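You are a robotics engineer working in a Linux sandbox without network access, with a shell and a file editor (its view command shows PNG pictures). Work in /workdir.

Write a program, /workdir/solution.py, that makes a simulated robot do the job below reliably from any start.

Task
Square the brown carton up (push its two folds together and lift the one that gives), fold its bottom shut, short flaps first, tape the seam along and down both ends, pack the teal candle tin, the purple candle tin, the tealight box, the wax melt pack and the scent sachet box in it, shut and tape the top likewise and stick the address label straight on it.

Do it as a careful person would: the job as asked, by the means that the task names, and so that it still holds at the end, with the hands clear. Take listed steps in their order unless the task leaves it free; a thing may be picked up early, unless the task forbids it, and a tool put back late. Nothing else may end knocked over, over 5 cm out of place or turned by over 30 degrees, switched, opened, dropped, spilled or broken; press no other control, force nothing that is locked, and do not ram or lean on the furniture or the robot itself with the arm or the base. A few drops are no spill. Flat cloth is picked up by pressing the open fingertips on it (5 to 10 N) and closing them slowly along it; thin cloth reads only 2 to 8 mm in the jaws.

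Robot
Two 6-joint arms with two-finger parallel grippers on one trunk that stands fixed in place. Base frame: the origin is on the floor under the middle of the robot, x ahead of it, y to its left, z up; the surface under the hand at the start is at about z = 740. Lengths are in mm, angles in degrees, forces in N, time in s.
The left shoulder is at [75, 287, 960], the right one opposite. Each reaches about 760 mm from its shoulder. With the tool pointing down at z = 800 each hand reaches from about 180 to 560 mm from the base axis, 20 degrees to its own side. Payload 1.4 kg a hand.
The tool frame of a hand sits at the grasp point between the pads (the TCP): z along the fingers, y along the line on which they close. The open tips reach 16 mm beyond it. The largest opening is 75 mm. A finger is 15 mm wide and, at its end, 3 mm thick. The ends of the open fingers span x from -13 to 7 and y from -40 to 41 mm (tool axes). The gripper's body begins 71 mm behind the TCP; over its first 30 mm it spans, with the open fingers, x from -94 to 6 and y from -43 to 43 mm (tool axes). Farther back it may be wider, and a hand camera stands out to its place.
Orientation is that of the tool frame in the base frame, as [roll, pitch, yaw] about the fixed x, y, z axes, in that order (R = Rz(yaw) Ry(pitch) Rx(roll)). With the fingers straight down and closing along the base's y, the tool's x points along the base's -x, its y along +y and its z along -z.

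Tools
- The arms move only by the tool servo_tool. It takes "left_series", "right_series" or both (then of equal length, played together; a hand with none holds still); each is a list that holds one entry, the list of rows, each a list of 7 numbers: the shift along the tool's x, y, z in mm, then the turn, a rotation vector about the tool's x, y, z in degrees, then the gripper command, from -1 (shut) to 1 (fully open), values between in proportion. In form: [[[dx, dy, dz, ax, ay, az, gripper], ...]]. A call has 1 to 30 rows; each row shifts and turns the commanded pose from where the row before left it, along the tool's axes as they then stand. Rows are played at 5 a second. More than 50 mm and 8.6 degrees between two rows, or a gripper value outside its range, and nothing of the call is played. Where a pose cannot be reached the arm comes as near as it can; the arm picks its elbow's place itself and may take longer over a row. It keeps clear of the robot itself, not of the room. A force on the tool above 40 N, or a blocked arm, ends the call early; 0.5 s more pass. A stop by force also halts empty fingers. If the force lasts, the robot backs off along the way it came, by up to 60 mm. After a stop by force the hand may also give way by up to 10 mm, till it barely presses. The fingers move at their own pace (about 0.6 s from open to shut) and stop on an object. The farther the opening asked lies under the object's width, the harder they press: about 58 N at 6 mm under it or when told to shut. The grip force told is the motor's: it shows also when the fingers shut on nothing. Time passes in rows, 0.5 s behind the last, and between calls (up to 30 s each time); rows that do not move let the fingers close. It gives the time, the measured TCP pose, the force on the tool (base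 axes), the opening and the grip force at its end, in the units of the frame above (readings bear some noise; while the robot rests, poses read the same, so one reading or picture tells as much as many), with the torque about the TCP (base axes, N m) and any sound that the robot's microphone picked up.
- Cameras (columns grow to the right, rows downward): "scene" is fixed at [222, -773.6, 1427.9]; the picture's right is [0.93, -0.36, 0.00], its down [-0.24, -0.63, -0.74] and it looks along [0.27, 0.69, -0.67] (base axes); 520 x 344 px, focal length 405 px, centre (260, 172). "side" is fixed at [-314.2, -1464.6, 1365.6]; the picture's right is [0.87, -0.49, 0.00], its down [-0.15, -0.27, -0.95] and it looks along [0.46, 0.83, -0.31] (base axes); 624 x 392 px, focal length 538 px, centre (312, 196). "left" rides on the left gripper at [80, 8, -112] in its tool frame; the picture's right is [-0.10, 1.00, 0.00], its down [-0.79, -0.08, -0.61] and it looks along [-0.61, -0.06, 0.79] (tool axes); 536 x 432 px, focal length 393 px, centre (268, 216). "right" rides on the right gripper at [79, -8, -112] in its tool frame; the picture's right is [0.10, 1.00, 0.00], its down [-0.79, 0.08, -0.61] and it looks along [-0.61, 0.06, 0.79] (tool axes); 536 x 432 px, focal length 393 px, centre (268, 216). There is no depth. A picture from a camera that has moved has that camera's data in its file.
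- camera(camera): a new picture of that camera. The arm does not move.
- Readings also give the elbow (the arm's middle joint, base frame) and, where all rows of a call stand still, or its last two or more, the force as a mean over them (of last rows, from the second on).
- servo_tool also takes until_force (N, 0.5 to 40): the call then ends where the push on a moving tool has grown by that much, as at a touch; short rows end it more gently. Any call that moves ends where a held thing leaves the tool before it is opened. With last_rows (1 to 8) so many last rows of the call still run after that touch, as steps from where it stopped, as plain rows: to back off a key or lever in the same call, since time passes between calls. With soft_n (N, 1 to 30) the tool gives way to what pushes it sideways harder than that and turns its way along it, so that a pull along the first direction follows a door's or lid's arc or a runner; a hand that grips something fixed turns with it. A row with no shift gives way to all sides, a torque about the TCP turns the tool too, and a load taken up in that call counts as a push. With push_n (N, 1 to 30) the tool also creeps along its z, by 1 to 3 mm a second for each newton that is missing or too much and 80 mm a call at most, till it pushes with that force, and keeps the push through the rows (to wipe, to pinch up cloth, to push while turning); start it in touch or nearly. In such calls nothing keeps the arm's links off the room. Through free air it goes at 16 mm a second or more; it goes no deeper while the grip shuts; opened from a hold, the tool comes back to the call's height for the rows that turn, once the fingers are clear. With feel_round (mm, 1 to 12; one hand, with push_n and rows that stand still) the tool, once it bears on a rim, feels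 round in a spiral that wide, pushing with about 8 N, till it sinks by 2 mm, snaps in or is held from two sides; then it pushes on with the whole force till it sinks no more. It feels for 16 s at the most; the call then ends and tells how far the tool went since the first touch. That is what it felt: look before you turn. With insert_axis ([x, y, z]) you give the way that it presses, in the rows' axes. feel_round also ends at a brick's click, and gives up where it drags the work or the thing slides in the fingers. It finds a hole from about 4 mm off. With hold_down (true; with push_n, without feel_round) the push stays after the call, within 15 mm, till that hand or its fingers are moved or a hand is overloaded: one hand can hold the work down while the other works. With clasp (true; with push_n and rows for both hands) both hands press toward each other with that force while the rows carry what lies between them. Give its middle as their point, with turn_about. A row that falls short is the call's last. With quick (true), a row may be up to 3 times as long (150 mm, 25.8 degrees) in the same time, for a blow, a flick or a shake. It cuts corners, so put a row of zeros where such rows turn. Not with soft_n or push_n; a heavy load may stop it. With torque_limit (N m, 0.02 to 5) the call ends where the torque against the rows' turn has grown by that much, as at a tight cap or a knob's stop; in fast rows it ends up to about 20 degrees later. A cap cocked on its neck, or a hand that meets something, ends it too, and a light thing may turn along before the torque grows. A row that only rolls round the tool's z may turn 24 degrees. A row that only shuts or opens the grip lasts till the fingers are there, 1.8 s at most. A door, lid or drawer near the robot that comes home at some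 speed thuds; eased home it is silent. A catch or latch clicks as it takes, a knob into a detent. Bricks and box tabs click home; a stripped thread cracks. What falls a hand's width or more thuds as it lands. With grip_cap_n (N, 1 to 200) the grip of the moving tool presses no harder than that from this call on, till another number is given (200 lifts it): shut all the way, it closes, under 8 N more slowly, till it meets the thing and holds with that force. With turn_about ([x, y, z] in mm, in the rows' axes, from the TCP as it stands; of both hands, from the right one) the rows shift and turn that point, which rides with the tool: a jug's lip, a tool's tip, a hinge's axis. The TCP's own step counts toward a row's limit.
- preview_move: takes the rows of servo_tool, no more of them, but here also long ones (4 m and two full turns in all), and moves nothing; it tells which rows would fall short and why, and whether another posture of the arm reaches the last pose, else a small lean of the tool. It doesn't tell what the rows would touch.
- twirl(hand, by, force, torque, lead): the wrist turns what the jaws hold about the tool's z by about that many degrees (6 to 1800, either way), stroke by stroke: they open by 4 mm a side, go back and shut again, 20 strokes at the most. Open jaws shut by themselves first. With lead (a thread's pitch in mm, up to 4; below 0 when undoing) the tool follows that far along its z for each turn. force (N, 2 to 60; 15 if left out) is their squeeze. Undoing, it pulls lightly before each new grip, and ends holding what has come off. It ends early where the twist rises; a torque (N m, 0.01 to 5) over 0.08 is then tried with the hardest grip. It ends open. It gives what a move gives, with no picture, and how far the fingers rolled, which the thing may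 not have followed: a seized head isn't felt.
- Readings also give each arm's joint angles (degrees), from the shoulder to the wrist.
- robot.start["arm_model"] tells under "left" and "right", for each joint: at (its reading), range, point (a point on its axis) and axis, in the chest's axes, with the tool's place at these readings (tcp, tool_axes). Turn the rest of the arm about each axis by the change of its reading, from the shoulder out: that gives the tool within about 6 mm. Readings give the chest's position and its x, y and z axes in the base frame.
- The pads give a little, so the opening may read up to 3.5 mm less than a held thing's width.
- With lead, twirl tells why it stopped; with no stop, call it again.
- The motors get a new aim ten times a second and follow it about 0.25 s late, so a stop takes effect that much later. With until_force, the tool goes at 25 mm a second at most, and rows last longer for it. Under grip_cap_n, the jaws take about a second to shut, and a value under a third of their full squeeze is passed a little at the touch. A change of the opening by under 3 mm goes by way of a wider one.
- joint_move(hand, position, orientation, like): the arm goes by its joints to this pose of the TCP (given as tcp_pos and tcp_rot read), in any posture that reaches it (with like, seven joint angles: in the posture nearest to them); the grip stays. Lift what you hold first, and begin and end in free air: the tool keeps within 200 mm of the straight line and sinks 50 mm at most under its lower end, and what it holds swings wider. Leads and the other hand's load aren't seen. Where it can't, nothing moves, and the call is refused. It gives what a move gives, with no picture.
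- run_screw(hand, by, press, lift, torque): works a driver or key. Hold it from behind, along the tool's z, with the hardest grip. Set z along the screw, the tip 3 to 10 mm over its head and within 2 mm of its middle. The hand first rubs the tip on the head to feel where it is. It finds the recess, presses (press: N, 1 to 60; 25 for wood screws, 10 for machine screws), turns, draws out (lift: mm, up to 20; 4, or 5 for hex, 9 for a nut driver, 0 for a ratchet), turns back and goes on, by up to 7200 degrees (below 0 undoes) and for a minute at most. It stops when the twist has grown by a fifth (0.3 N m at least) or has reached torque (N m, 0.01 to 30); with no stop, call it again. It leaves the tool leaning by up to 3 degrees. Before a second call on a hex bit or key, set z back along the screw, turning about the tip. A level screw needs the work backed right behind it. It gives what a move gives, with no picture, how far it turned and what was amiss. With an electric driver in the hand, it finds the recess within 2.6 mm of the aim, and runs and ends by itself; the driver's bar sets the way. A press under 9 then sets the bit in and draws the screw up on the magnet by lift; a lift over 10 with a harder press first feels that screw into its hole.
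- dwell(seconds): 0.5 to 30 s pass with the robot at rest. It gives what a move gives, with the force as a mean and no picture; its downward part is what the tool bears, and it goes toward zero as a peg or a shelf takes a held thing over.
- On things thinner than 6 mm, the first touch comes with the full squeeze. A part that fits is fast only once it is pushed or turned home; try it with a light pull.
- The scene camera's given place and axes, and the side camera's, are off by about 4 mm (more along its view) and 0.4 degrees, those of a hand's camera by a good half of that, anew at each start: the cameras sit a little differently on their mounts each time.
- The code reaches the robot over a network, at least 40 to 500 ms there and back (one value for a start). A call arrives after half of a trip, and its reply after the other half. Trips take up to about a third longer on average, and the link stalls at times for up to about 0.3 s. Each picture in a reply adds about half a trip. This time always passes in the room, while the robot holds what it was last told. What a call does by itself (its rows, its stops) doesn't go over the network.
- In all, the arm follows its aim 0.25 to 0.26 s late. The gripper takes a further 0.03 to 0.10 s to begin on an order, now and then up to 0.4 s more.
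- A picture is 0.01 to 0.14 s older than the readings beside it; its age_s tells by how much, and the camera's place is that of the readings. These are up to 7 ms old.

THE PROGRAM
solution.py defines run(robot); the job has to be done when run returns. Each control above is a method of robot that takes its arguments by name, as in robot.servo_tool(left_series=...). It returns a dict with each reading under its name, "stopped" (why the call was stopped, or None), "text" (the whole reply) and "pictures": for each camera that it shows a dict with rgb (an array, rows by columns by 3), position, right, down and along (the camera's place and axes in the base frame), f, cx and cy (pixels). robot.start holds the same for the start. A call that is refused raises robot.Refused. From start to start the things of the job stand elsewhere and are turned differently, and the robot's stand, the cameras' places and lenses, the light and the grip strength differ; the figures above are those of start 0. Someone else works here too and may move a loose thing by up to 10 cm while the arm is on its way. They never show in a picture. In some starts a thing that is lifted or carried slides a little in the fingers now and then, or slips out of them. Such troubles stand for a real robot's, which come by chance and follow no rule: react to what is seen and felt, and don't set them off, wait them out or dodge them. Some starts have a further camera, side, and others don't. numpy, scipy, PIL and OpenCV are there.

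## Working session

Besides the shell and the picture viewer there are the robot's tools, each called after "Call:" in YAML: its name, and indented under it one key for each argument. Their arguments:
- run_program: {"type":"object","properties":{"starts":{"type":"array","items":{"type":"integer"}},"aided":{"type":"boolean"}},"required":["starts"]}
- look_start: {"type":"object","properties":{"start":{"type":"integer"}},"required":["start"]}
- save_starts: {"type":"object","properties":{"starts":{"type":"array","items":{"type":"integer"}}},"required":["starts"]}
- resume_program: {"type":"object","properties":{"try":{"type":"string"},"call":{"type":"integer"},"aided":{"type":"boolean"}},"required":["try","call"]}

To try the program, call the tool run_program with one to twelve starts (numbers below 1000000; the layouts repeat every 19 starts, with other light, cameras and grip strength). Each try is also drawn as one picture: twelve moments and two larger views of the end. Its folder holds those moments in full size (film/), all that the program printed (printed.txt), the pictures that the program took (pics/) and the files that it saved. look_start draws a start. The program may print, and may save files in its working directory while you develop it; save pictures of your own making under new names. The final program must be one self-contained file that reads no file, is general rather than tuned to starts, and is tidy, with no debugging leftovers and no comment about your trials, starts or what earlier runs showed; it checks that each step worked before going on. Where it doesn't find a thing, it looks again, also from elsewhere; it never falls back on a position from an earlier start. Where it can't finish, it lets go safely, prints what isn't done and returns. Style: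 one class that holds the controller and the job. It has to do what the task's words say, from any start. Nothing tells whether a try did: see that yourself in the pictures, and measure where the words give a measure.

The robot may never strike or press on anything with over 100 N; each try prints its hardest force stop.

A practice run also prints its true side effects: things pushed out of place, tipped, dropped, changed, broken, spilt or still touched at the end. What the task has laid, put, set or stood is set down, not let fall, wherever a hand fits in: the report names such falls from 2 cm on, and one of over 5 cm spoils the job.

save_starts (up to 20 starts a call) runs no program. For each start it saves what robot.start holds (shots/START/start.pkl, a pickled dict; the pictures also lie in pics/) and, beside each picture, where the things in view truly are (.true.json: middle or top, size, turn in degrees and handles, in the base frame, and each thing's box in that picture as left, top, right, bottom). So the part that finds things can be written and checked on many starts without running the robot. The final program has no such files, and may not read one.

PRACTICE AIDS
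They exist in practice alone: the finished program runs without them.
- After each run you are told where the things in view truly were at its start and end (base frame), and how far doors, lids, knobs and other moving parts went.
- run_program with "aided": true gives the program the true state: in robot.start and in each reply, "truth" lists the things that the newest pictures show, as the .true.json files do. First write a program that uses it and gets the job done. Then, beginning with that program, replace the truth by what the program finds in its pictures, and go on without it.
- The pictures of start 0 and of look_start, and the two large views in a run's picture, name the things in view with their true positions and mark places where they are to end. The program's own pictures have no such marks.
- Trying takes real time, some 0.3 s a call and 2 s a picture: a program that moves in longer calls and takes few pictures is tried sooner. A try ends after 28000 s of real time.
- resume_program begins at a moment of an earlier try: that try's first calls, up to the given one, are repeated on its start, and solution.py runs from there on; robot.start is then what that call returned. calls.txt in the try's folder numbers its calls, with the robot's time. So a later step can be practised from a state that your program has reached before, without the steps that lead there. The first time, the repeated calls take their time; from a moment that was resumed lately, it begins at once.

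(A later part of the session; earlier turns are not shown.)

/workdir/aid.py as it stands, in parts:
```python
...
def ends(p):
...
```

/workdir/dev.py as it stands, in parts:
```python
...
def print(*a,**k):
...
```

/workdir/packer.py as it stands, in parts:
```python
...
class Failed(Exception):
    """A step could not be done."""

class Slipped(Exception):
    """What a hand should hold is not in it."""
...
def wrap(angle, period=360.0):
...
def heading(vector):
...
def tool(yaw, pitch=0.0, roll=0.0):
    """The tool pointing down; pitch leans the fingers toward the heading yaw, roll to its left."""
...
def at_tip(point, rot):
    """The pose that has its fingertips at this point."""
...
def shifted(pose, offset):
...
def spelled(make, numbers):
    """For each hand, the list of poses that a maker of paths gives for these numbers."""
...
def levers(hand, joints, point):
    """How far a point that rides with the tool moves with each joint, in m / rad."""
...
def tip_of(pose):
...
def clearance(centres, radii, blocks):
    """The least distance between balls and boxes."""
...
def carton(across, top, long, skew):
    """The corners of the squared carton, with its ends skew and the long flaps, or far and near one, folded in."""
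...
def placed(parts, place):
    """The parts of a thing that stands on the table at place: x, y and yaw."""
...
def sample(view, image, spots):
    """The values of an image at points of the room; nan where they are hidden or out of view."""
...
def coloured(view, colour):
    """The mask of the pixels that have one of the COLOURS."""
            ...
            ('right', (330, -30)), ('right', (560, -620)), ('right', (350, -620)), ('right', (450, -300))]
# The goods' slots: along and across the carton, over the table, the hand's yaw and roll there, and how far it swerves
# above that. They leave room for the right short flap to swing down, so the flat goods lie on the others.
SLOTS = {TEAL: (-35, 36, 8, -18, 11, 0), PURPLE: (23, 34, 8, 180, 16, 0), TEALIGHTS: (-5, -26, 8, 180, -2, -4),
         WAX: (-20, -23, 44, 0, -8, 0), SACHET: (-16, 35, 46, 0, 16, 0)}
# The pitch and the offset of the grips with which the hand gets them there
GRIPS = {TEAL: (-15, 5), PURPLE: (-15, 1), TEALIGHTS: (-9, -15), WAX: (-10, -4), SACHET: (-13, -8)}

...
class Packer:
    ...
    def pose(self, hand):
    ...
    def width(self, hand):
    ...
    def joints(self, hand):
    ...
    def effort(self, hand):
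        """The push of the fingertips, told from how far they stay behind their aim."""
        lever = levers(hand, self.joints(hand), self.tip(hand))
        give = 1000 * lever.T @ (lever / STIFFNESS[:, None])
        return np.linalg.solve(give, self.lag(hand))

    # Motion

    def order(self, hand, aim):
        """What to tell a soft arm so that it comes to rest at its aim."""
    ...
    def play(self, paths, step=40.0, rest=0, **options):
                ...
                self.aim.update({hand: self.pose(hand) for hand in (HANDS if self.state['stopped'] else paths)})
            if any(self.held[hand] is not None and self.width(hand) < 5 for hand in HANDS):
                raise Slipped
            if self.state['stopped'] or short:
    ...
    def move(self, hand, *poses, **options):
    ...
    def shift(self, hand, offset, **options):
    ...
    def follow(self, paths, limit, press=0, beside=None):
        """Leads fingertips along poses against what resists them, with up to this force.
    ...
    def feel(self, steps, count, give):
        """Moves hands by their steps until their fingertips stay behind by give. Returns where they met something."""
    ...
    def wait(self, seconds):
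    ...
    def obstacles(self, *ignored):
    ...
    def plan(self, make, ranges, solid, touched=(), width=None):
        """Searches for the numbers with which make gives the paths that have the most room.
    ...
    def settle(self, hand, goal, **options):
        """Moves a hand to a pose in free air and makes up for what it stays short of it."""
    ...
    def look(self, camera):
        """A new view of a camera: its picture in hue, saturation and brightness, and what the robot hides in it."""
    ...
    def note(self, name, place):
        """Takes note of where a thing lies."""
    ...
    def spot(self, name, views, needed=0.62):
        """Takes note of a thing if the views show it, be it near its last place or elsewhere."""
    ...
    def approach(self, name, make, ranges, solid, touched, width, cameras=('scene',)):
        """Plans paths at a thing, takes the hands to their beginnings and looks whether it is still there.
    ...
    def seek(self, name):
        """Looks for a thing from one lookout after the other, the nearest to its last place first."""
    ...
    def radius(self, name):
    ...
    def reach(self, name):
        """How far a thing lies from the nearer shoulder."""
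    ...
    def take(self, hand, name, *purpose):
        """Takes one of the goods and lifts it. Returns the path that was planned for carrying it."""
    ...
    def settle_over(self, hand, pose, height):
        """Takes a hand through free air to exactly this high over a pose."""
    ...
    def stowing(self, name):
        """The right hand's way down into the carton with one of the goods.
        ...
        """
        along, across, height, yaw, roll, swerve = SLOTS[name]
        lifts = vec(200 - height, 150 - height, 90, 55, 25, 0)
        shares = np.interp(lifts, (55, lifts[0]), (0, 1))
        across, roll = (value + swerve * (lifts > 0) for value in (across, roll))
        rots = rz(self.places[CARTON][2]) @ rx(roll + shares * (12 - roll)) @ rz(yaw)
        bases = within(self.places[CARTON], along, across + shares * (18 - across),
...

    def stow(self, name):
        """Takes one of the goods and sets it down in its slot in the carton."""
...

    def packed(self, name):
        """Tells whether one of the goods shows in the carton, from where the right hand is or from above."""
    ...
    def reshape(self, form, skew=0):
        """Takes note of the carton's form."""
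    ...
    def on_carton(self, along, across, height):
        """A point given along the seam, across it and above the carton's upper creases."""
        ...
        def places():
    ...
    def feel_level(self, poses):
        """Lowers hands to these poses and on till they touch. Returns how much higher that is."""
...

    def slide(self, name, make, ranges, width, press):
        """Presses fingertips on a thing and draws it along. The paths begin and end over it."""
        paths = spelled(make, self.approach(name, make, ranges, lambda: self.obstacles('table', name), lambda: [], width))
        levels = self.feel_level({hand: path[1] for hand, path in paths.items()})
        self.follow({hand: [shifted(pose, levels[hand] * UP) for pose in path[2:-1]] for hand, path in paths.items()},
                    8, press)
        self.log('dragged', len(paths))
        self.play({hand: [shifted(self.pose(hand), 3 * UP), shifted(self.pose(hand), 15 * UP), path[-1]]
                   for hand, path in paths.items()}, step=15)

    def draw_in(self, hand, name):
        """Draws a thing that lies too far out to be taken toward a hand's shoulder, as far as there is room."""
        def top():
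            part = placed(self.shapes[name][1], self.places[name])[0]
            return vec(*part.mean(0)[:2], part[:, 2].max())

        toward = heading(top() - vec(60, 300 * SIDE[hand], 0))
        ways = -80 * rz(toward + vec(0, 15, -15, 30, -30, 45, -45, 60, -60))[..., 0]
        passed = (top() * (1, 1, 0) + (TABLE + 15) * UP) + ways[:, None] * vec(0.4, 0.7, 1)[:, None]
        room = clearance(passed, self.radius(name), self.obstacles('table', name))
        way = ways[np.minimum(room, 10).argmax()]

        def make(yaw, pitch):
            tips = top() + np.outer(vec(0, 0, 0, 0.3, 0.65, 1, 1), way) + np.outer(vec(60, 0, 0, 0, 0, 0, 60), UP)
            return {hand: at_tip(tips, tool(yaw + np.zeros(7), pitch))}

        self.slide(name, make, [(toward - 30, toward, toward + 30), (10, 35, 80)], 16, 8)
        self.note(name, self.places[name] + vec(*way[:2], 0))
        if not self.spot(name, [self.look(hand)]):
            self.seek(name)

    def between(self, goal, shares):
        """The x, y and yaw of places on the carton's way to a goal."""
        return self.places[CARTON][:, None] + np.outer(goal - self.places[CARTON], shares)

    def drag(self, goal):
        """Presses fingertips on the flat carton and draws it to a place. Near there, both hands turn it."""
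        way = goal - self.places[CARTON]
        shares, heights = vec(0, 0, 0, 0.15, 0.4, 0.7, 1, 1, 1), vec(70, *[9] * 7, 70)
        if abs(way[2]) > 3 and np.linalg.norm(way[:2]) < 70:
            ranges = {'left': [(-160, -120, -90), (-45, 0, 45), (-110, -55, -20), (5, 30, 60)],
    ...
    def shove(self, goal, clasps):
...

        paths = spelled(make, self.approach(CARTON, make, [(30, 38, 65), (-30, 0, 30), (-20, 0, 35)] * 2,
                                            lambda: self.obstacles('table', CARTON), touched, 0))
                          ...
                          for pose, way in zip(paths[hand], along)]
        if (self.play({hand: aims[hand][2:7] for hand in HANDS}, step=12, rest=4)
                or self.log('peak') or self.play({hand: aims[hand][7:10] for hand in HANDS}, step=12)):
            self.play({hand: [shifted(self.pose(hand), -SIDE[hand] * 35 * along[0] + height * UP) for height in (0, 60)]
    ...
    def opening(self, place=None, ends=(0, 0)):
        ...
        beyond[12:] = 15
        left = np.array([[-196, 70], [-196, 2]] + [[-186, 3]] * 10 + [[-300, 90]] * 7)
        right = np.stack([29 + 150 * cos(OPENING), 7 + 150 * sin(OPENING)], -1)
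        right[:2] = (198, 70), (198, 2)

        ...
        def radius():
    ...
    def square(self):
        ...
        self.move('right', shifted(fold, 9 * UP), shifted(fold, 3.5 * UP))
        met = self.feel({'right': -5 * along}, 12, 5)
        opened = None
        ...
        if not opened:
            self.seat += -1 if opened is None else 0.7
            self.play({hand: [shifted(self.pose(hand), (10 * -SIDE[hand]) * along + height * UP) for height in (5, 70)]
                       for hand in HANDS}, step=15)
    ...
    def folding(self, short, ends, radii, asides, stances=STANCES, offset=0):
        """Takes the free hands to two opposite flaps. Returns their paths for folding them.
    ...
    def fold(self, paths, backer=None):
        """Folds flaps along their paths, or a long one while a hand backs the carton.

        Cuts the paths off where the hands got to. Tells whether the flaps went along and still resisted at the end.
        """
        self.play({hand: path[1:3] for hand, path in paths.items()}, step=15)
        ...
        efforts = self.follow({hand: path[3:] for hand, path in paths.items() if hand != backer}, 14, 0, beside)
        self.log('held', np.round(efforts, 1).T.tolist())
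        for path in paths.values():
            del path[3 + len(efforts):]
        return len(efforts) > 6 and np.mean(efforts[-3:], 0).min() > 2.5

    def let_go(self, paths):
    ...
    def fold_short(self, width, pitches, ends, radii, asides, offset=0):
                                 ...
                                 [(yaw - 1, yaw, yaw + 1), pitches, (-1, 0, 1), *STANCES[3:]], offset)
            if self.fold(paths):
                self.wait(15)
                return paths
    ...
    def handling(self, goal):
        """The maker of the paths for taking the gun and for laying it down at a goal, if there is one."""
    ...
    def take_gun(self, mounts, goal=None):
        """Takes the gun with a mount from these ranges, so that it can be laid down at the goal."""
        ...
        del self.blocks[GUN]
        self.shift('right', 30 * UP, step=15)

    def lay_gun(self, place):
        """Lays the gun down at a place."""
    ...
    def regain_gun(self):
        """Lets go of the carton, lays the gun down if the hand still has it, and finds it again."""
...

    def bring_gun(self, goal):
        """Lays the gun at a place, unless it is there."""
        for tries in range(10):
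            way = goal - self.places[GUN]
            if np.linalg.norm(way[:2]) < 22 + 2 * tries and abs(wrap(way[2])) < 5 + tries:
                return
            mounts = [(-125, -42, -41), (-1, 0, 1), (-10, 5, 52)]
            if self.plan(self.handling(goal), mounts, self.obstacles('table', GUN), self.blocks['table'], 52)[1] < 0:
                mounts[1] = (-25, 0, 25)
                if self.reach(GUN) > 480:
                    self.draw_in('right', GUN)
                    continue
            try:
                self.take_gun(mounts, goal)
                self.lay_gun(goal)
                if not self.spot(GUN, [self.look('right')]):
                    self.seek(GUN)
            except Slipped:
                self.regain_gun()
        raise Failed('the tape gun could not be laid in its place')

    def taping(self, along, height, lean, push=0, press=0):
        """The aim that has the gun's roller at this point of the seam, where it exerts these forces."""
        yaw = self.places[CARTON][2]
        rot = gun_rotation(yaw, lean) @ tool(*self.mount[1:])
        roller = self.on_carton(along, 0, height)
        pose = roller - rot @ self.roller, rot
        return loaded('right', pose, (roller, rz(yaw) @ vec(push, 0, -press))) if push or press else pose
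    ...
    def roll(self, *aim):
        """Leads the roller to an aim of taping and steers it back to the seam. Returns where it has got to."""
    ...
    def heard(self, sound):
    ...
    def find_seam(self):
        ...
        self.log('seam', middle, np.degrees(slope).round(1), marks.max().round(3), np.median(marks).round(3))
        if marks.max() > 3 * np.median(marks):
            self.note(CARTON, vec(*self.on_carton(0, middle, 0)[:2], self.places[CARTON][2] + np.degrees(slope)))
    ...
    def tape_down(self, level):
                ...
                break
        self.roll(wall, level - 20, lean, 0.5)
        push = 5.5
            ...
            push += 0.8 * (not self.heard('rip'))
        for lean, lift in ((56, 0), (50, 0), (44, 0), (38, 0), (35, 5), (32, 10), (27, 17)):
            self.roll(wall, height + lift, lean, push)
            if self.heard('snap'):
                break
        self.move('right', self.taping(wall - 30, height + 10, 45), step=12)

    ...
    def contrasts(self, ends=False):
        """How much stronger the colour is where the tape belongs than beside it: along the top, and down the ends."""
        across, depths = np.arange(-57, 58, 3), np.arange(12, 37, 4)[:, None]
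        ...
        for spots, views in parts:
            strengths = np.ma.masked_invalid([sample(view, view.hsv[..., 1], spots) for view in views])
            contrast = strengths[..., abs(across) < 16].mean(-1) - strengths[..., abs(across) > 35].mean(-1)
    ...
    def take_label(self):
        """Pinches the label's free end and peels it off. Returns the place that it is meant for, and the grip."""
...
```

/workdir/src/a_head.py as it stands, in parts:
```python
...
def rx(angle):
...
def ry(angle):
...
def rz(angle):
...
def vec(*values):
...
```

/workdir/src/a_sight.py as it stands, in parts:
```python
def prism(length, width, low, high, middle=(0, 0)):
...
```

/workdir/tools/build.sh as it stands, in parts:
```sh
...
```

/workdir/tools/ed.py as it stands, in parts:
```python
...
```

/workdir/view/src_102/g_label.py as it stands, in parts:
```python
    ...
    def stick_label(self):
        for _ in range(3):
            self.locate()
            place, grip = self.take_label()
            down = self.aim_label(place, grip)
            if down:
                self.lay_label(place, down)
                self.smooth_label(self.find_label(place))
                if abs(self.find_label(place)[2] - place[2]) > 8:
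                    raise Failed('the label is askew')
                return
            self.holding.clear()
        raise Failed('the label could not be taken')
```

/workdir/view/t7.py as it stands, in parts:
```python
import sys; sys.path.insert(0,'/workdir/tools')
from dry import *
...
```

```bash
cd /workdir; cp -r src view/src_103; cat > /tmp/e1.py <<'E'
import sys; sys.path.insert(0,'/workdir/tools')
from ed import *
sub('b_motion','''        """The push of the fingertips, told from how far they stay behind their aim."""
        lever = levers(hand, self.joints(hand), self.tip(hand))
        give = 1000 * lever.T @ (lever / STIFFNESS[:, None])
        return np.linalg.solve(give, self.lag(hand))
''','''        """The push of the fingertips, told from how far they stay behind their aim.

        Along an axis on which the arm hardly gives, that tells more of friction than of force.
        """
        lever = levers(hand, self.joints(hand), self.tip(hand))
        gives, axes = np.linalg.eigh(1000 * lever.T @ (lever / STIFFNESS[:, None]))
        return axes @ (self.lag(hand) @ axes / np.maximum(gives, 0.55))
''')
sub('b_motion',"self.width(hand) < 5 for hand in HANDS):\n                raise Slipped","self.width(hand) < 5 for hand in paths):\n                raise Slipped")
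# goods
sub('a_sight',"""# The goods' slots: along and across the carton, over the table, the hand's yaw and roll there, and how far it swerves
# above that. They leave room for the right short flap to swing down, so the flat goods lie on the others.
SLOTS = {TEAL: (-35, 36, 8, -18, 11, 0), PURPLE: (23, 34, 8, 180, 16, 0), TEALIGHTS: (-5, -26, 8, 180, -2, -4),
         WAX: (-20, -23, 44, 0, -8, 0), SACHET: (-16, 35, 46, 0, 16, 0)}""",
"""# The goods' slots: along and across the carton, over the table, and the hand's yaw and roll there.
# They leave room for the right short flap to swing down, so the flat goods lie on the others.
SLOTS = {TEAL: (-38, 36, 8, -18, 12), PURPLE: (16, 34, 8, 183, 16), TEALIGHTS: (-5, -26, 8, 180, -2),
         WAX: (-20, -23, 44, 0, -8), SACHET: (-14, 35, 46, 0, 16)}
# How far the hand swerves above a slot to pass the goods beside it: along, across and in roll
SWERVES = {PURPLE: (6, 0, 0), TEALIGHTS: (0, -4, -4)}""")
sub('a_sight',"GRIPS = {TEAL: (-15, 5), PURPLE: (-15, 1),","GRIPS = {TEAL: (-15, 4), PURPLE: (-12, 2),")
sub('d_goods','''        along, across, height, yaw, roll, swerve = SLOTS[name]
''','''        along, across, height, yaw, roll = SLOTS[name]
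''')
sub('d_goods','''        across, roll = (value + swerve * (lifts > 0) for value in (across, roll))
''','''        along, across, roll = vec(along, across, roll)[:, None] + np.outer(SWERVES.get(name, (0, 0, 0)), lifts > 0)
''')
cut('d_goods','    def stow(self, name):','    def packed(self','''    def centre_opening(self):
        """Corrects the open carton's place by those upper edges of its flaps that the right camera sees."""
        view = self.look('right')
        brown, offs = coloured(view, 'brown'), np.arange(-23, 24)
        shifts = []
        for half, other, order in ((HALF_LONG, HALF_WIDE, 1), (HALF_WIDE, HALF_LONG, -1)):
            edge = np.linspace(10 - other, other - 10, 33)[:, None]
            found = []
            for side in (-1, 1):
                inside = sample(view, brown, self.on_carton(*(side * half + offs, edge)[::order], FLAP - 2))
                steps = ndimage.uniform_filter1d(side * np.nan_to_num(inside[:, :-6] - inside[:, 6:]).sum(0), 5)
                if steps.max() > 7.5:
                    found.append(offs[3 + steps.argmax()])
            self.log('rims', found)
            shifts.append(np.mean(found or 0))
        self.note(CARTON, vec(*self.on_carton(*shifts, 0)[:2], self.places[CARTON][2]))

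    def stow(self, name):
        """Takes one of the goods and sets it down in its slot in the carton. It is let go only if it gets there."""
        self.take('right', name, (), GRIPS[name])
        if not self.spot(CARTON, [self.look('scene')]):
            self.seek(CARTON)
        self.settle_over('right', self.stowing(name)[0], 10)
        for force in (14, 18, 24):
            self.centre_opening()
            path = self.stowing(name)
            self.settle('right', path[0])
            try:
                self.move('right', *path[1:5], step=20, until_force=force)
                self.log('low', self.lag('right'))
                if self.pose('right')[0][2] < path[-1][0][2] + (34 if force < 20 else 45):
                    self.put('right', name, path[-1])
            except Slipped:
                self.held['right'] = None
            height = min(self.pose('right')[0][2], path[0][0][2])
            self.move('right', *[pose for pose in path[::-1] if pose[0][2] > height - 15], step=20)
            if self.held['right'] is None:
                return
        raise Failed(f'the {name} does not go into the carton')

''')
# square
sub('e_square',"left = np.array([[-196, 70], [-196, 2]] +","left = np.array([[-204, 70], [-204, 2]] +")
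sub('e_square',"right[:2] = (198, 70), (198, 2)","right[:2] = (212, 70), (212, 2)")
sub('e_square',"met = self.feel({'right': -5 * along}, 12, 5)","met = self.feel({'right': -5 * along}, 16, 5)")
sub('e_square',"""            self.seat += -1 if opened is None else 0.7
""","""            self.seat += bool(met) * (-1 if opened is None else 0.7)
""")
# draw in
cut('e_square','    def slide(self','    def between(self','''    def slide(self, name, make, ranges, width, press):
        """Presses fingertips on a thing and draws it along. The paths begin and end over it.

        Tells whether the fingertips came down on it.
        """
        paths = spelled(make, self.approach(name, make, ranges, lambda: self.obstacles('table', name),
                                            lambda: self.blocks['table'], width))
        levels = self.feel_level({hand: path[1] for hand, path in paths.items()})
        met = min(levels.values()) > -14
        if met:
            self.follow({hand: [shifted(pose, levels[hand] * UP) for pose in path[2:-1]]
                         for hand, path in paths.items()}, 8, press)
        self.log('dragged', len(paths), met)
        self.play({hand: [shifted(self.pose(hand), height * UP) for height in (3, 15, 60)] for hand in paths}, step=15)
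        return met

    def draw_in(self, hand, name):
        """Draws a thing that lies too far out to be taken toward a hand's shoulder, as far as there is room."""
        def top():
            part = placed(self.shapes[name][1], self.places[name])[0]
            return vec(*part.mean(0)[:2], part[:, 2].max()) + beyond * rz(toward)[:, 0]

        def make(yaw, pitch, spin):
            tips = top() + np.outer(vec(0, 0, 0, 0.3, 0.65, 1, 1), way) + np.outer(vec(60, 0, 0, 0, 0, 0, 60), UP)
            return {hand: at_tip(tips, tool(yaw + np.zeros(7), pitch) @ rz(spin))}

        toward, beyond = heading(vec(*self.places[name][:2]) - (60, 300 * SIDE[hand])), 0
        ways = -80 * rz(toward + vec(0, 15, -15, 30, -30, 45, -45, 60, -60))[..., 0]
        passed = (top() * (1, 1, 0) + (TABLE + 15) * UP) + ways[:, None] * vec(0.4, 0.7, 1)[:, None]
        room = np.minimum(clearance(passed, self.radius(name), self.obstacles('table', name)),
                          passed[:, -1, 0] - self.front - 2 * self.radius(name))
        way = ways[np.minimum(room, 10).argmax()]
        for beyond in (5, 17, -7):
            if self.slide(name, make, [(toward - 30, toward, toward + 30), (10, 35, 80), (-110, 0, 110)], 8, 8):
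                self.note(name, self.places[name] + vec(*way[:2], 0))
                break
        if not self.spot(name, [self.look(hand)]):
            self.seek(name)

''')
sub('e_square',"[(30, 38, 65), (-30, 0, 30), (-20, 0, 35)] * 2","[(20, 38, 65), (-45, 0, 45), (-25, 0, 55)] * 2")
sub('e_square',"""        if (self.play({hand: aims[hand][2:7] for hand in HANDS}, step=12, rest=4)
                or self.log('peak') or self.play(""","""        if (self.play({hand: aims[hand][2:7] for hand in HANDS}, step=12, rest=4)
                or self.play(""")
# folds
sub('f_carton',"""        Cuts the paths off where the hands got to. Tells whether the flaps went along and still resisted at the end.
""","""        Cuts the paths off where the hands got to. Tells whether the flaps resisted to the end, and how far the
        fingertips stayed short of it.
""")
sub('f_carton',"""        self.log('held', np.round(efforts, 1).T.tolist())
        for path in paths.values():
            del path[3 + len(efforts):]
        return len(efforts) > 6 and np.mean(efforts[-3:], 0).min() > 2.5
""","""        short = max(np.linalg.norm(tip_of(path[-1]) - self.tip(hand)) for hand, path in paths.items() if hand != backer)
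        self.log('held', np.round(efforts, 1).T.tolist(), 'short', round(short))
        for path in paths.values():
            del path[3 + len(efforts):]
        return len(efforts) > 6 and np.mean(efforts[-3:], 0).min() > 2.2, short
""")
sub('f_carton',"""            if self.fold(paths):
                self.wait(15)""","""            if self.fold(paths)[0]:
                self.wait(15)""")
sub('f_carton',"""        for _ in range(3):
            paths = self.folding(False, ends, radii, asides)
            held = self.fold(paths, None if self.holding else HANDS[ends.index(0)])
            self.wait(8 if held else 0.5)
            self.let_go(paths)
            if held:
                self.reshape((153, self.top, folded))
                return
        raise""","""        for _ in range(3):
            paths = self.folding(False, ends, radii, asides)
            held, short = self.fold(paths, None if self.holding else HANDS[ends.index(0)])
            self.wait(8 if held and short < 13 else 0.5)
            self.let_go(paths)
            if short >= 13:
                raise Jammed
            if held:
                self.reshape((153, self.top, folded))
                return
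        raise""")
# gun
sub('f_carton',"        self.shift('right', 30 * UP, step=15)\n\n    def lay_gun","        self.shift('right', 60 * UP, step=20)\n\n    def lay_gun")
cut('f_carton','    def bring_gun(self','    def taping(self','''    def bring_gun(self, goal):
        """Lays the gun at a place, unless it is there. One that lies far out is drawn in, one askew turned in stages."""
        for tries in range(10):
            turned = wrap(goal[2] - self.places[GUN][2])
            if np.linalg.norm((goal - self.places[GUN])[:2]) < 22 + 2 * tries and abs(turned) < 5 + tries:
                return
            choices = [(goal, 0, 1)]
            if self.reach(GUN) < 480 or tries > 4:
                halfway = vec(*self.ready[:2], self.places[GUN][2] + np.clip(turned, -60, 60))
                choices += [(goal, 0, 25), (halfway, 0, 25), (halfway, 180, 25)]
            for place, yaw, play in choices:
                mounts = [(-125, -58, -57), (yaw - play, yaw, yaw + play), (-25, -10, 20) if yaw else (5, 15, 52)]
                if self.plan(self.handling(place), mounts, self.obstacles('table', GUN), self.blocks['table'], 52)[1] > -0.1:
                    break
            else:
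                self.draw_in('right', GUN)
                continue
            try:
                self.take_gun(mounts, place)
                self.lay_gun(place)
                if not self.spot(GUN, [self.look('right')]):
                    self.seek(GUN)
            except Slipped:
                self.regain_gun()
        raise Failed('the tape gun could not be laid in its place')

''')
sub('f_carton',"if marks.max() > 3 * np.median(marks):","if marks.max() > 0.045:")
cut('f_carton',"        self.roll(wall, level - 20, lean, 0.5)","        for lean, lift in ((56, 0)","""        self.roll(wall + 3, level - 27, lean)
        wall = self.roll(along - 9, level - 27, lean, 2)[0]
        push = 5.5
        for aim in np.linspace(level - 28, level - 76, 4):
            wall, height = self.roll(wall, aim, lean, push)
            if height > aim + 20:
                self.roll(wall - 12, aim, lean)
                wall, height = self.roll(wall - 3, aim, lean, push)
            if wall > along + 30:
                raise Failed('the tape gun did not get down the left end')
            push += 0.6 * (not self.heard('rip'))
""")
sub('f_carton',"self.roll(wall, height + lift, lean, push)","self.roll(wall, aim + lift, lean, push)")
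sub('f_carton',"self.taping(wall - 30, height + 10, 45)","self.taping(wall - 30, aim + 10, 45)")
sub('f_carton','''"""How much stronger the colour is where the tape belongs than beside it: along the top, and down the ends."""''','''"""How much stronger and redder the colour is where the tape belongs than beside it: on top, and on the ends."""''')
sub('f_carton',"sample(view, view.hsv[..., 1], spots)","sample(view, view.hsv @ (-0.04, 1, 0), spots)")
sub('a_head','''class Slipped(Exception):''','''class Jammed(Exception):
    """A long flap is barred by a short one."""


class Slipped(Exception):''')
E
python3 /tmp/e1.py; grep -h ' seam ' runs/10[0-3]_*/log.txt | awk '{print $5}' | sort -n | tr '\n' ' '; cat src/g_label.py; grep -E '^(84[4-9]|8[5-9][0-9]) |why' runs/103_start1/log.txt | tail -n +1 | awk '/^844/{f=1} f' | sed -E 's/ [LR]\([^)]*\)\([^)]*\)//g; s/ [a-z]+=[0-9]+//g' | cut -c1-150 | head -14
```

```text
0.01 0.011 0.011 0.011 0.011 0.011 0.012 0.012 0.012 0.012 0.012 0.012 0.013 0.013 0.014 0.023 0.023 0.024 0.025 0.025 0.026 0.028 0.097 0.098 0.099 0.099 0.103 0.104 0.104 0.105 0.105 0.106 0.106 0.107 0.108 0.109 0.11 0.11 0.11 0.115 0.116 0.117 0.118 0.12 0.122 0.126 0.13 0.131 0.138 
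    # The label

    def pinching(self, place, height, turned, tilt, spin):
        """The pose of a hand that has the near end of the label between a finger above and one below."""
        rot = tool(place[2] + turned, 90 - tilt) @ rz(np.where(spin > 0, 90, -90))
        return at_tip(within(place, -33, 0, height), rot)

    def label_place(self, along, side):
        """A place for the label on the carton, beside the seam."""
        return *np.moveaxis(self.on_carton(along, np.where(side > 0, 35, -35), 0), -1, 0)[:2], self.places[CARTON][2]

    def take_label(self):
        """Pinches the label's free end and peels it off. Returns the place that it is meant for, and the grip."""
        def make(along, side, *grip):
            pos, rot = self.pinching(self.places[LABEL], LABEL_HEIGHT + vec(12, 0, 70), *grip)
            pos = pos - np.outer((50, 0, 45), rz(self.places[LABEL][2])[:, 0])
            end = self.pinching(self.label_place(along, side), self.top + vec(70, 9), *grip)
            return {'left': (np.concatenate([pos, end[0]], 1),
                             np.concatenate([np.repeat(rot, 3, 1), np.repeat(end[1], 2, 1)], 1))}

        if not self.spot(LABEL, [self.peek('left', within(self.places[LABEL], 0, 0, LABEL_HEIGHT), 300)]):
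            self.seek(LABEL)
        numbers = self.approach(LABEL, make, [(-42, -30, 0), (-1, 0, 1), (-45, 0, 45), (10, 20, 35), (-1, 0, 1)],
                                lambda: self.obstacles(LABEL, CARTON),
                                lambda: self.blocks[LABEL] + self.blocks[CARTON], 30)
        before, grasp, lifted, *_ = spelled(make, numbers)['left']
        self.settle('left', before)
        self.move('left', grasp, step=15)
        self.set_grip('left', 0, rest=2, grip_cap_n=200)
        self.move('left', lifted, step=8)
        return self.label_place(*numbers[:2]), numbers[2:]

    def aim_label(self, place, grip):
        """Holds the label over its place and looks how it hangs. Returns the pose that lays it straight.

        Returns None if the label has stayed on its feeder.
        """
        down = self.pinching(place, self.top + 9, *grip)
        self.settle_over('left', down, 65)
        self.holding.add('left')
        pinch = self.tip('left')

        def shape(numbers):
            x, y, yaw, droop = numbers
            return [prism(102, 62, 0, 1, (33, 0)) @ (rz(place[2] + yaw) @ ry(droop)).T + pinch + (x, y, 0)]

        views = [self.look('scene'), self.peek('right', within(place, 0, 0, self.top + 50), 300, (10, 20, 0))]
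        numbers = fit(views, 'white', shape, vec(0, 0, 0, grip[1] + 10), (30, 12, 5))
        self.log('hangs', numbers.round(1), np.round(match(views, 'white', shape(numbers)), 2))
        for view in views: cv2.imwrite(f's{view.call:03d}_{view.name}.jpg', __import__('aid').draw(view, [shape(numbers)]))
        if match(views, 'white', shape(numbers))[0] < 0.5:
            view = self.peek('right', within(self.places[LABEL], 0, 0, LABEL_HEIGHT), 450)
            return None if self.spot(LABEL, [view, self.look('scene')]) else down
        x, y, yaw = numbers[:3] * (np.abs(numbers[:3]) > (8, 8, 6))
        return at_tip(tip_of(down) - (x, y, 0), rz(-yaw) @ down[1])

    def lay_label(self, place, down):
        """Lays the label down. The right hand presses on its far end while the left one lets go."""
        def make(*stance):
            return {'right': at_tip(within(place, 28, 0, self.top + vec(60, 3)), tool(*stance))}

        self.settle('left', shifted(down, 60 * UP))
        self.move('left', down, step=8)
        numbers = self.approach(CARTON, make, [(-30, 30, 110), (-10, 15, 45), (-20, 0, 50)],
                                lambda: self.obstacles(CARTON), lambda: self.blocks[CARTON], 0)
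        above, press = spelled(make, numbers)['right']
        self.move('right', press, pushing('right', press, -12 * UP), step=10)
        self.grip['left'] = 14
        self.shift('left', 7 * UP, rest=3)
        self.shift('left', -60 * rz(place[2])[:, 0], step=6)
        self.holding.clear()
        self.move('right', press, above, step=15)
        self.park('left')

    def find_label(self, place):
        """Finds the label on the carton, near a place."""
        parts = [prism(102, 62, self.top + CARD, self.top + CARD + 1)]
        for stance in ((0, 15, 0), (50, 25, 0)):
            views = [self.peek('right', within(place, 0, 0, self.top), 330, stance)]
            found = fit(views, 'white', lambda place: placed(parts, place), vec(*place), (30, 12, 5))
            self.log('label', (found - place).round(1), np.round(match(views, 'white', placed(parts, found)), 2))
            if match(views, 'white', placed(parts, found))[0] > 0.6:
                return found
        raise Failed('the label is not on the carton')

    def smooth_label(self, place):
        """Dabs the whole label down with the right hand's open fingertips."""
        for width in (24, 70):
            self.grip['right'] = width
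            for across in (-19, 0, 19):
                pose = at_tip(within(place, 0, across, self.top + 3), tool(place[2] + 90, 10))
                self.travel('right', shifted(pose, 20 * UP))
                self.move('right', pose, pushing('right', pose, -14 * UP), pose, shifted(pose, 20 * UP), step=10)
        self.log('smoothed')
        self.shift('right', 60 * UP)

    def stick_label(self):
        for _ in range(3):
            self.locate()
            place, grip = self.take_label()
            down = self.aim_label(place, grip)
            if down:
                self.lay_label(place, down)
                self.smooth_label(self.find_label(place))
                if abs(self.find_label(place)[2] - place[2]) > 8:
                    raise Failed('the label is askew')
                return
            self.holding.clear()
        raise Failed('the label could not be taken')
844 tape contrast [27 27 27 26 27 27 27 27 27 27 26 27 27] [17 17 17 17 17 17 17] [26 26 26 27 27 27 26] C(491 -195 792)y-65t90 c(-41 19 26)y-38t0 s(-
846 spot carton (430 -230 -66) moved (-0 -0 -0) 1.00 1.00 err ?
848 spot label (566 -15 -29) moved (2 -2 0) 0.97 0.53 err (13 -1 1)
848 plan take_label 1.00 [-42.   0.   2.  20.  -0.] 0.1s
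850 spot label (563 -13 -29) moved (-4 2 0) 1.00 1.00 err (10 1 1)
860 hangs [ 5.  -4.1  9.7 36.7] [0.8 1.6] A(433 -170 903)y-155t30 C(491 -195 792)y-65t90 c(-41 19 26)y-38t0 s(-13 22 56)y1t2 t(-4 -26 25)y8t0 w(-25 -3
864 plan lay_label 1.00 [30. 15.  0.] 0.0s
872 label [-5.2  3.4 -9.4] [1.  0.9] A(428 -177 845)y-166t0 C(491 -195 792)y-65t90 c(-41 19 26)y-38t0 s(-13 22 56)y1t2 t(-4 -26 25)y8t0 w(-25 -36 55)y
884 smoothed A(428 -177 845)y-166t0 C(491 -195 792)y-65t90 c(-41 19 26)y-38t0 s(-13 22 56)y1t2 t(-4 -26 25)y8t0 w(-25 -36 55)y0t0
887 label [-4.9  2.3 -9.6] [1. 1.] A(428 -177 845)y-166t0 C(491 -195 792)y-65t90 c(-41 19 26)y-38t0 s(-13 22 56)y1t2 t(-4 -26 25)y8t0 w(-25 -36 55)y0t
887 trouble Traceback (most recent call last):
889 spot carton (430 -230 -65) moved (-0 -0 0) 1.00 1.00 err ?
891 spot label (455 -218 -75) moved (-107 -204 -46) 0.88 0.43 err (27 -41 1)
891 plan take_label -1.35 [-32.  -0. -34.  13.  -0.] 0.6s
```

```bash
cd /workdir; grep -H -E '^[0-9]+ (hangs|smoothed)' runs/0[89]*/log.txt runs/1*/log.txt | sed -E 's/ [LR]\([^)]*\)\([^)]*\)//g; s/ [a-z]+=[-0-9]+//g; s/ [cstw]\([^)]*\)y-?[0-9]+t[0-9]+//g; s/runs\///; s/\/log.txt//' | cut -c1-130; python3 tools/mont.py view/a.png 2 1 runs/103_start1/s8[56]*.jpg runs/103_start13/s79*.jpg
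```

```text
090_start4:744 hangs [ 4.4  2.9  3.2 33. ] [1.  1.6] A(468 -145 899)y-151t31 C(521 -164 792)y-62t90
090_start4:767 smoothed A(464 -151 845)y-154t0 C(521 -164 792)y-62t90
102_start0:755 hangs [ 3.9  6.   0.  30.2] [1.  1.6] A(389 -171 897)y-155t32 C(506 -165 792)y-64t90
102_start0:779 smoothed A(390 -176 845)y-155t0 C(506 -166 792)y-64t90
102_start12:753 hangs [ 3.2  6.1 -1.9 31. ] [0.7 1.3] A(454 -140 898)y-155t34 C(512 -170 792)y-66t90
102_start12:777 smoothed A(456 -145 845)y-155t0 C(513 -171 792)y-66t90
102_start4:921 hangs [ 4.7  2.4  6.1 34.4] [1.  1.6] A(458 -138 900)y-154t31 C(510 -163 792)y-66t90
102_start4:945 smoothed A(459 -144 845)y-160t0 C(510 -164 792)y-66t90
102_start8:832 hangs [-0.7 -6.5  1.2 30.9] [0.9 1.7] A(447 -147 896)y-147t30 C(508 -157 792)y-57t90
102_start8:854 smoothed A(448 -149 846)y-147t0 C(508 -157 792)y-57t90
103_start1:860 hangs [ 5.  -4.1  9.7 36.7] [0.8 1.6] A(433 -170 903)y-155t30 C(491 -195 792)y-65t90
103_start1:884 smoothed A(428 -177 845)y-166t0 C(491 -195 792)y-65t90
103_start10:926 hangs [-3.2  5.  -3.1 30.2] [0.9 1.6] A(378 -178 898)y-153t33 C(503 -162 792)y-62t90
103_start10:951 smoothed A(381 -184 846)y-153t2 C(503 -162 792)y-61t90
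103_start13:799 hangs [-0.1 -2.6  0.3 33.6] [1.  1.7] A(396 -181 899)y-149t34 C(515 -160 792)y-60t90
103_start13:822 smoothed A(399 -185 845)y-150t0 C(515 -160 792)y-60t90
```

View /workdir/view/a.png

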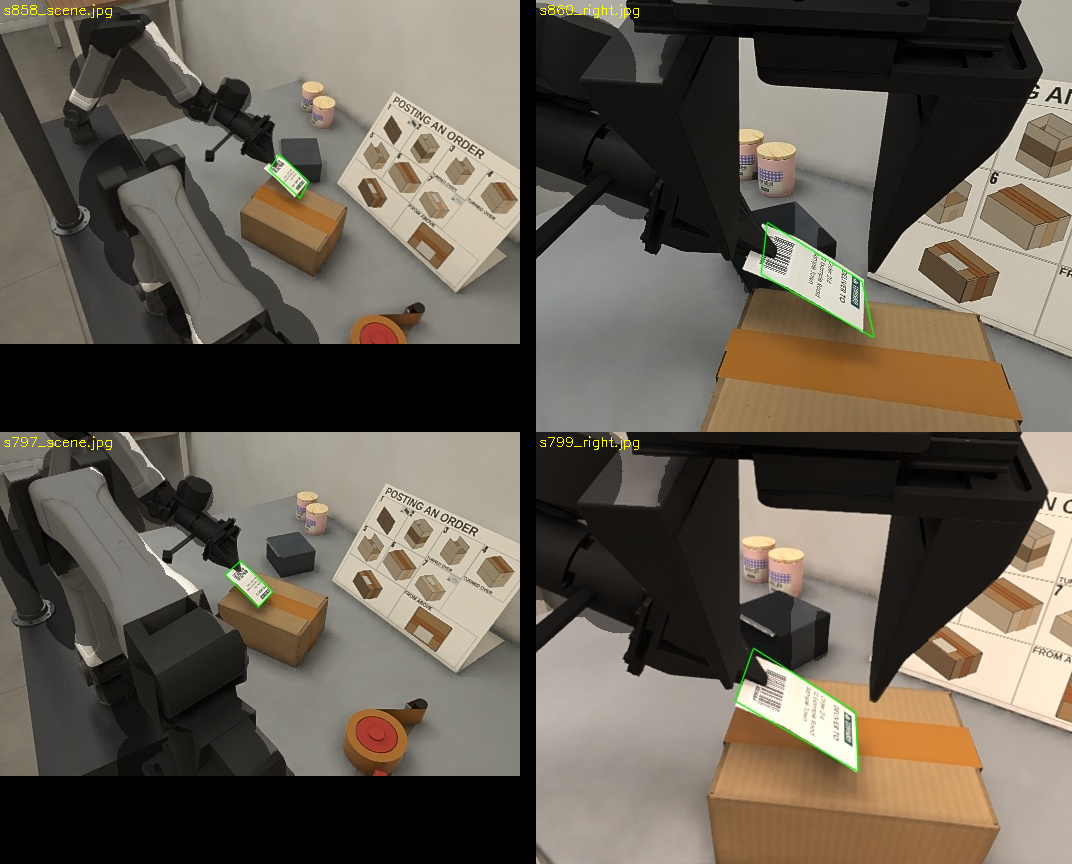

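```bash
cd /workdir; tools/build.sh; sed -n '/^def fit/,/^def /p;/^def refine/,/^def /p' src/a_sight.py src/a_head.py | head -50; cat > view/t8.py <<'E'
import sys; sys.path.insert(0,'/workdir/tools')
from shot import *
import re
np.set_printoptions(precision=1,suppress=True)
for run in '102_start0 102_start12 102_start4 102_start8 103_start1 103_start10 103_start13'.split():
    l=[l for l in open(f'runs/{run}/log.txt') if ' hangs ' in l][0]; call=int(l.split()[0])
    st=[f for f in glob.glob(f'runs/{run}/take_label@*.state')+glob.glob(f'runs/{run}/tape2.state')]; p=Shot(st[0][5:-6])
    pinch=vec(*re.search(r' L\(([^)]*)\)',l)[1].split()); true=wrap(float(re.search(r'A\([^)]*\)y(-?\d+)',l)[1])-float(re.search(r'C\([^)]*\)y(-?\d+)',l)[1])+90)
    views=[p.view(call-2),p.view(call,52)]; yaw0=p.places[CARTON][2]
    def shape(n):
        x,y,z,yaw,droop,roll=n
        return [prism(102,62,0,1,(33,0))@(rz(yaw0+yaw)@ry(droop)@rx(roll)).T+pinch+(x,y,z)]
    o=[]
    for V in (views,views[1:]):
        n=fit(V,'white',shape,vec(0,0,0,0,30,0),(30,12,5)); o.append(f'{n} {match(V,"white",shape(n))[0]:.2f}')
    print(run,true,*o)
E
python3 view/t8.py
```

```text
def refine(residuals, numbers, expected, spread, rounds):
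    """The numbers that make the residuals (pixels) small but for strays, and keep near what is expected."""
    numbers = np.array(numbers, float)
    for _ in range(rounds):
        errors = residuals(numbers)
        slopes = np.array([residuals(numbers + step) - errors for step in 0.02 * np.eye(len(numbers))]) / 0.02
        weights = 1 / (1 + (errors / (1 + 2 * np.median(np.abs(errors)) if len(errors) else 1)) ** 2)
        pull = 1 / np.broadcast_to(spread, len(numbers)) ** 2
        step = np.linalg.solve(slopes * weights @ slopes.T + np.diag(pull),
                               slopes * weights @ errors + pull * (numbers - expected))
        numbers -= step
        if np.abs(step).max() < 0.1:
            break
    return numbers


def fit(views, colour, shape, guess, gates=(30, 10, 4)):
def fit(views, colour, shape, guess, gates=(30, 10, 4)):
    """The numbers, near a guess, for which shape gives the parts that match a colour's outlines."""
    numbers = guess
    for gate in gates:
        rims = [(view, rim(view, colour, shape(numbers), gate)) for view in views]

        def residuals(trial):
            parts = shape(trial)
            return np.concatenate([misfit(view, pixels, parts) for view, pixels in rims])

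        numbers = refine(residuals, numbers, guess, 6.0, 5)
    return numbers


def match(views, colour, parts):
102_start0 -1.0 [ 2.9  0.7  2.3  6.9 35.   4.9] 0.93 [ 15.7   8.3 -10.8   4.7  33.4   6.5] 0.98
102_start12 1.0 [12.   6.4 -7.1  1.6 34.4 10.6] 0.55 [ 11.   -6.   -6.  -35.1   3.9 -11. ] 0.53
102_start4 2.0 [ 9.7  8.5 -6.5  1.9 31.  -2. ] 0.94 [ 14.7  11.8 -11.    1.1  30.4  -1.5] 0.98
102_start8 0.0 [ 2.3 -4.5 -3.3  0.6 30.1  0.3] 0.92 [ 3.8 -3.5 -4.8 -0.1 29.8  0.2] 1.00
103_start1 0.0 [-3.5 -8.7 10.6 11.9 38.8  2.9] 0.82 [ 49.8  15.9 -44.5 -27.8   3.5  -4.6] 0.67
103_start10 -1.0 [ 0.1  5.5 -4.1 -1.  31.8  2.5] 0.88 [ 2.1  6.3 -6.1 -0.6 32.1  3.5] 1.00
103_start13 1.0 [ 3.6  0.6 -5.1 -0.1 32.1  0.8] 0.97 [ 0.6 -1.4 -2.3  0.8 32.8  0.3] 1.00
```

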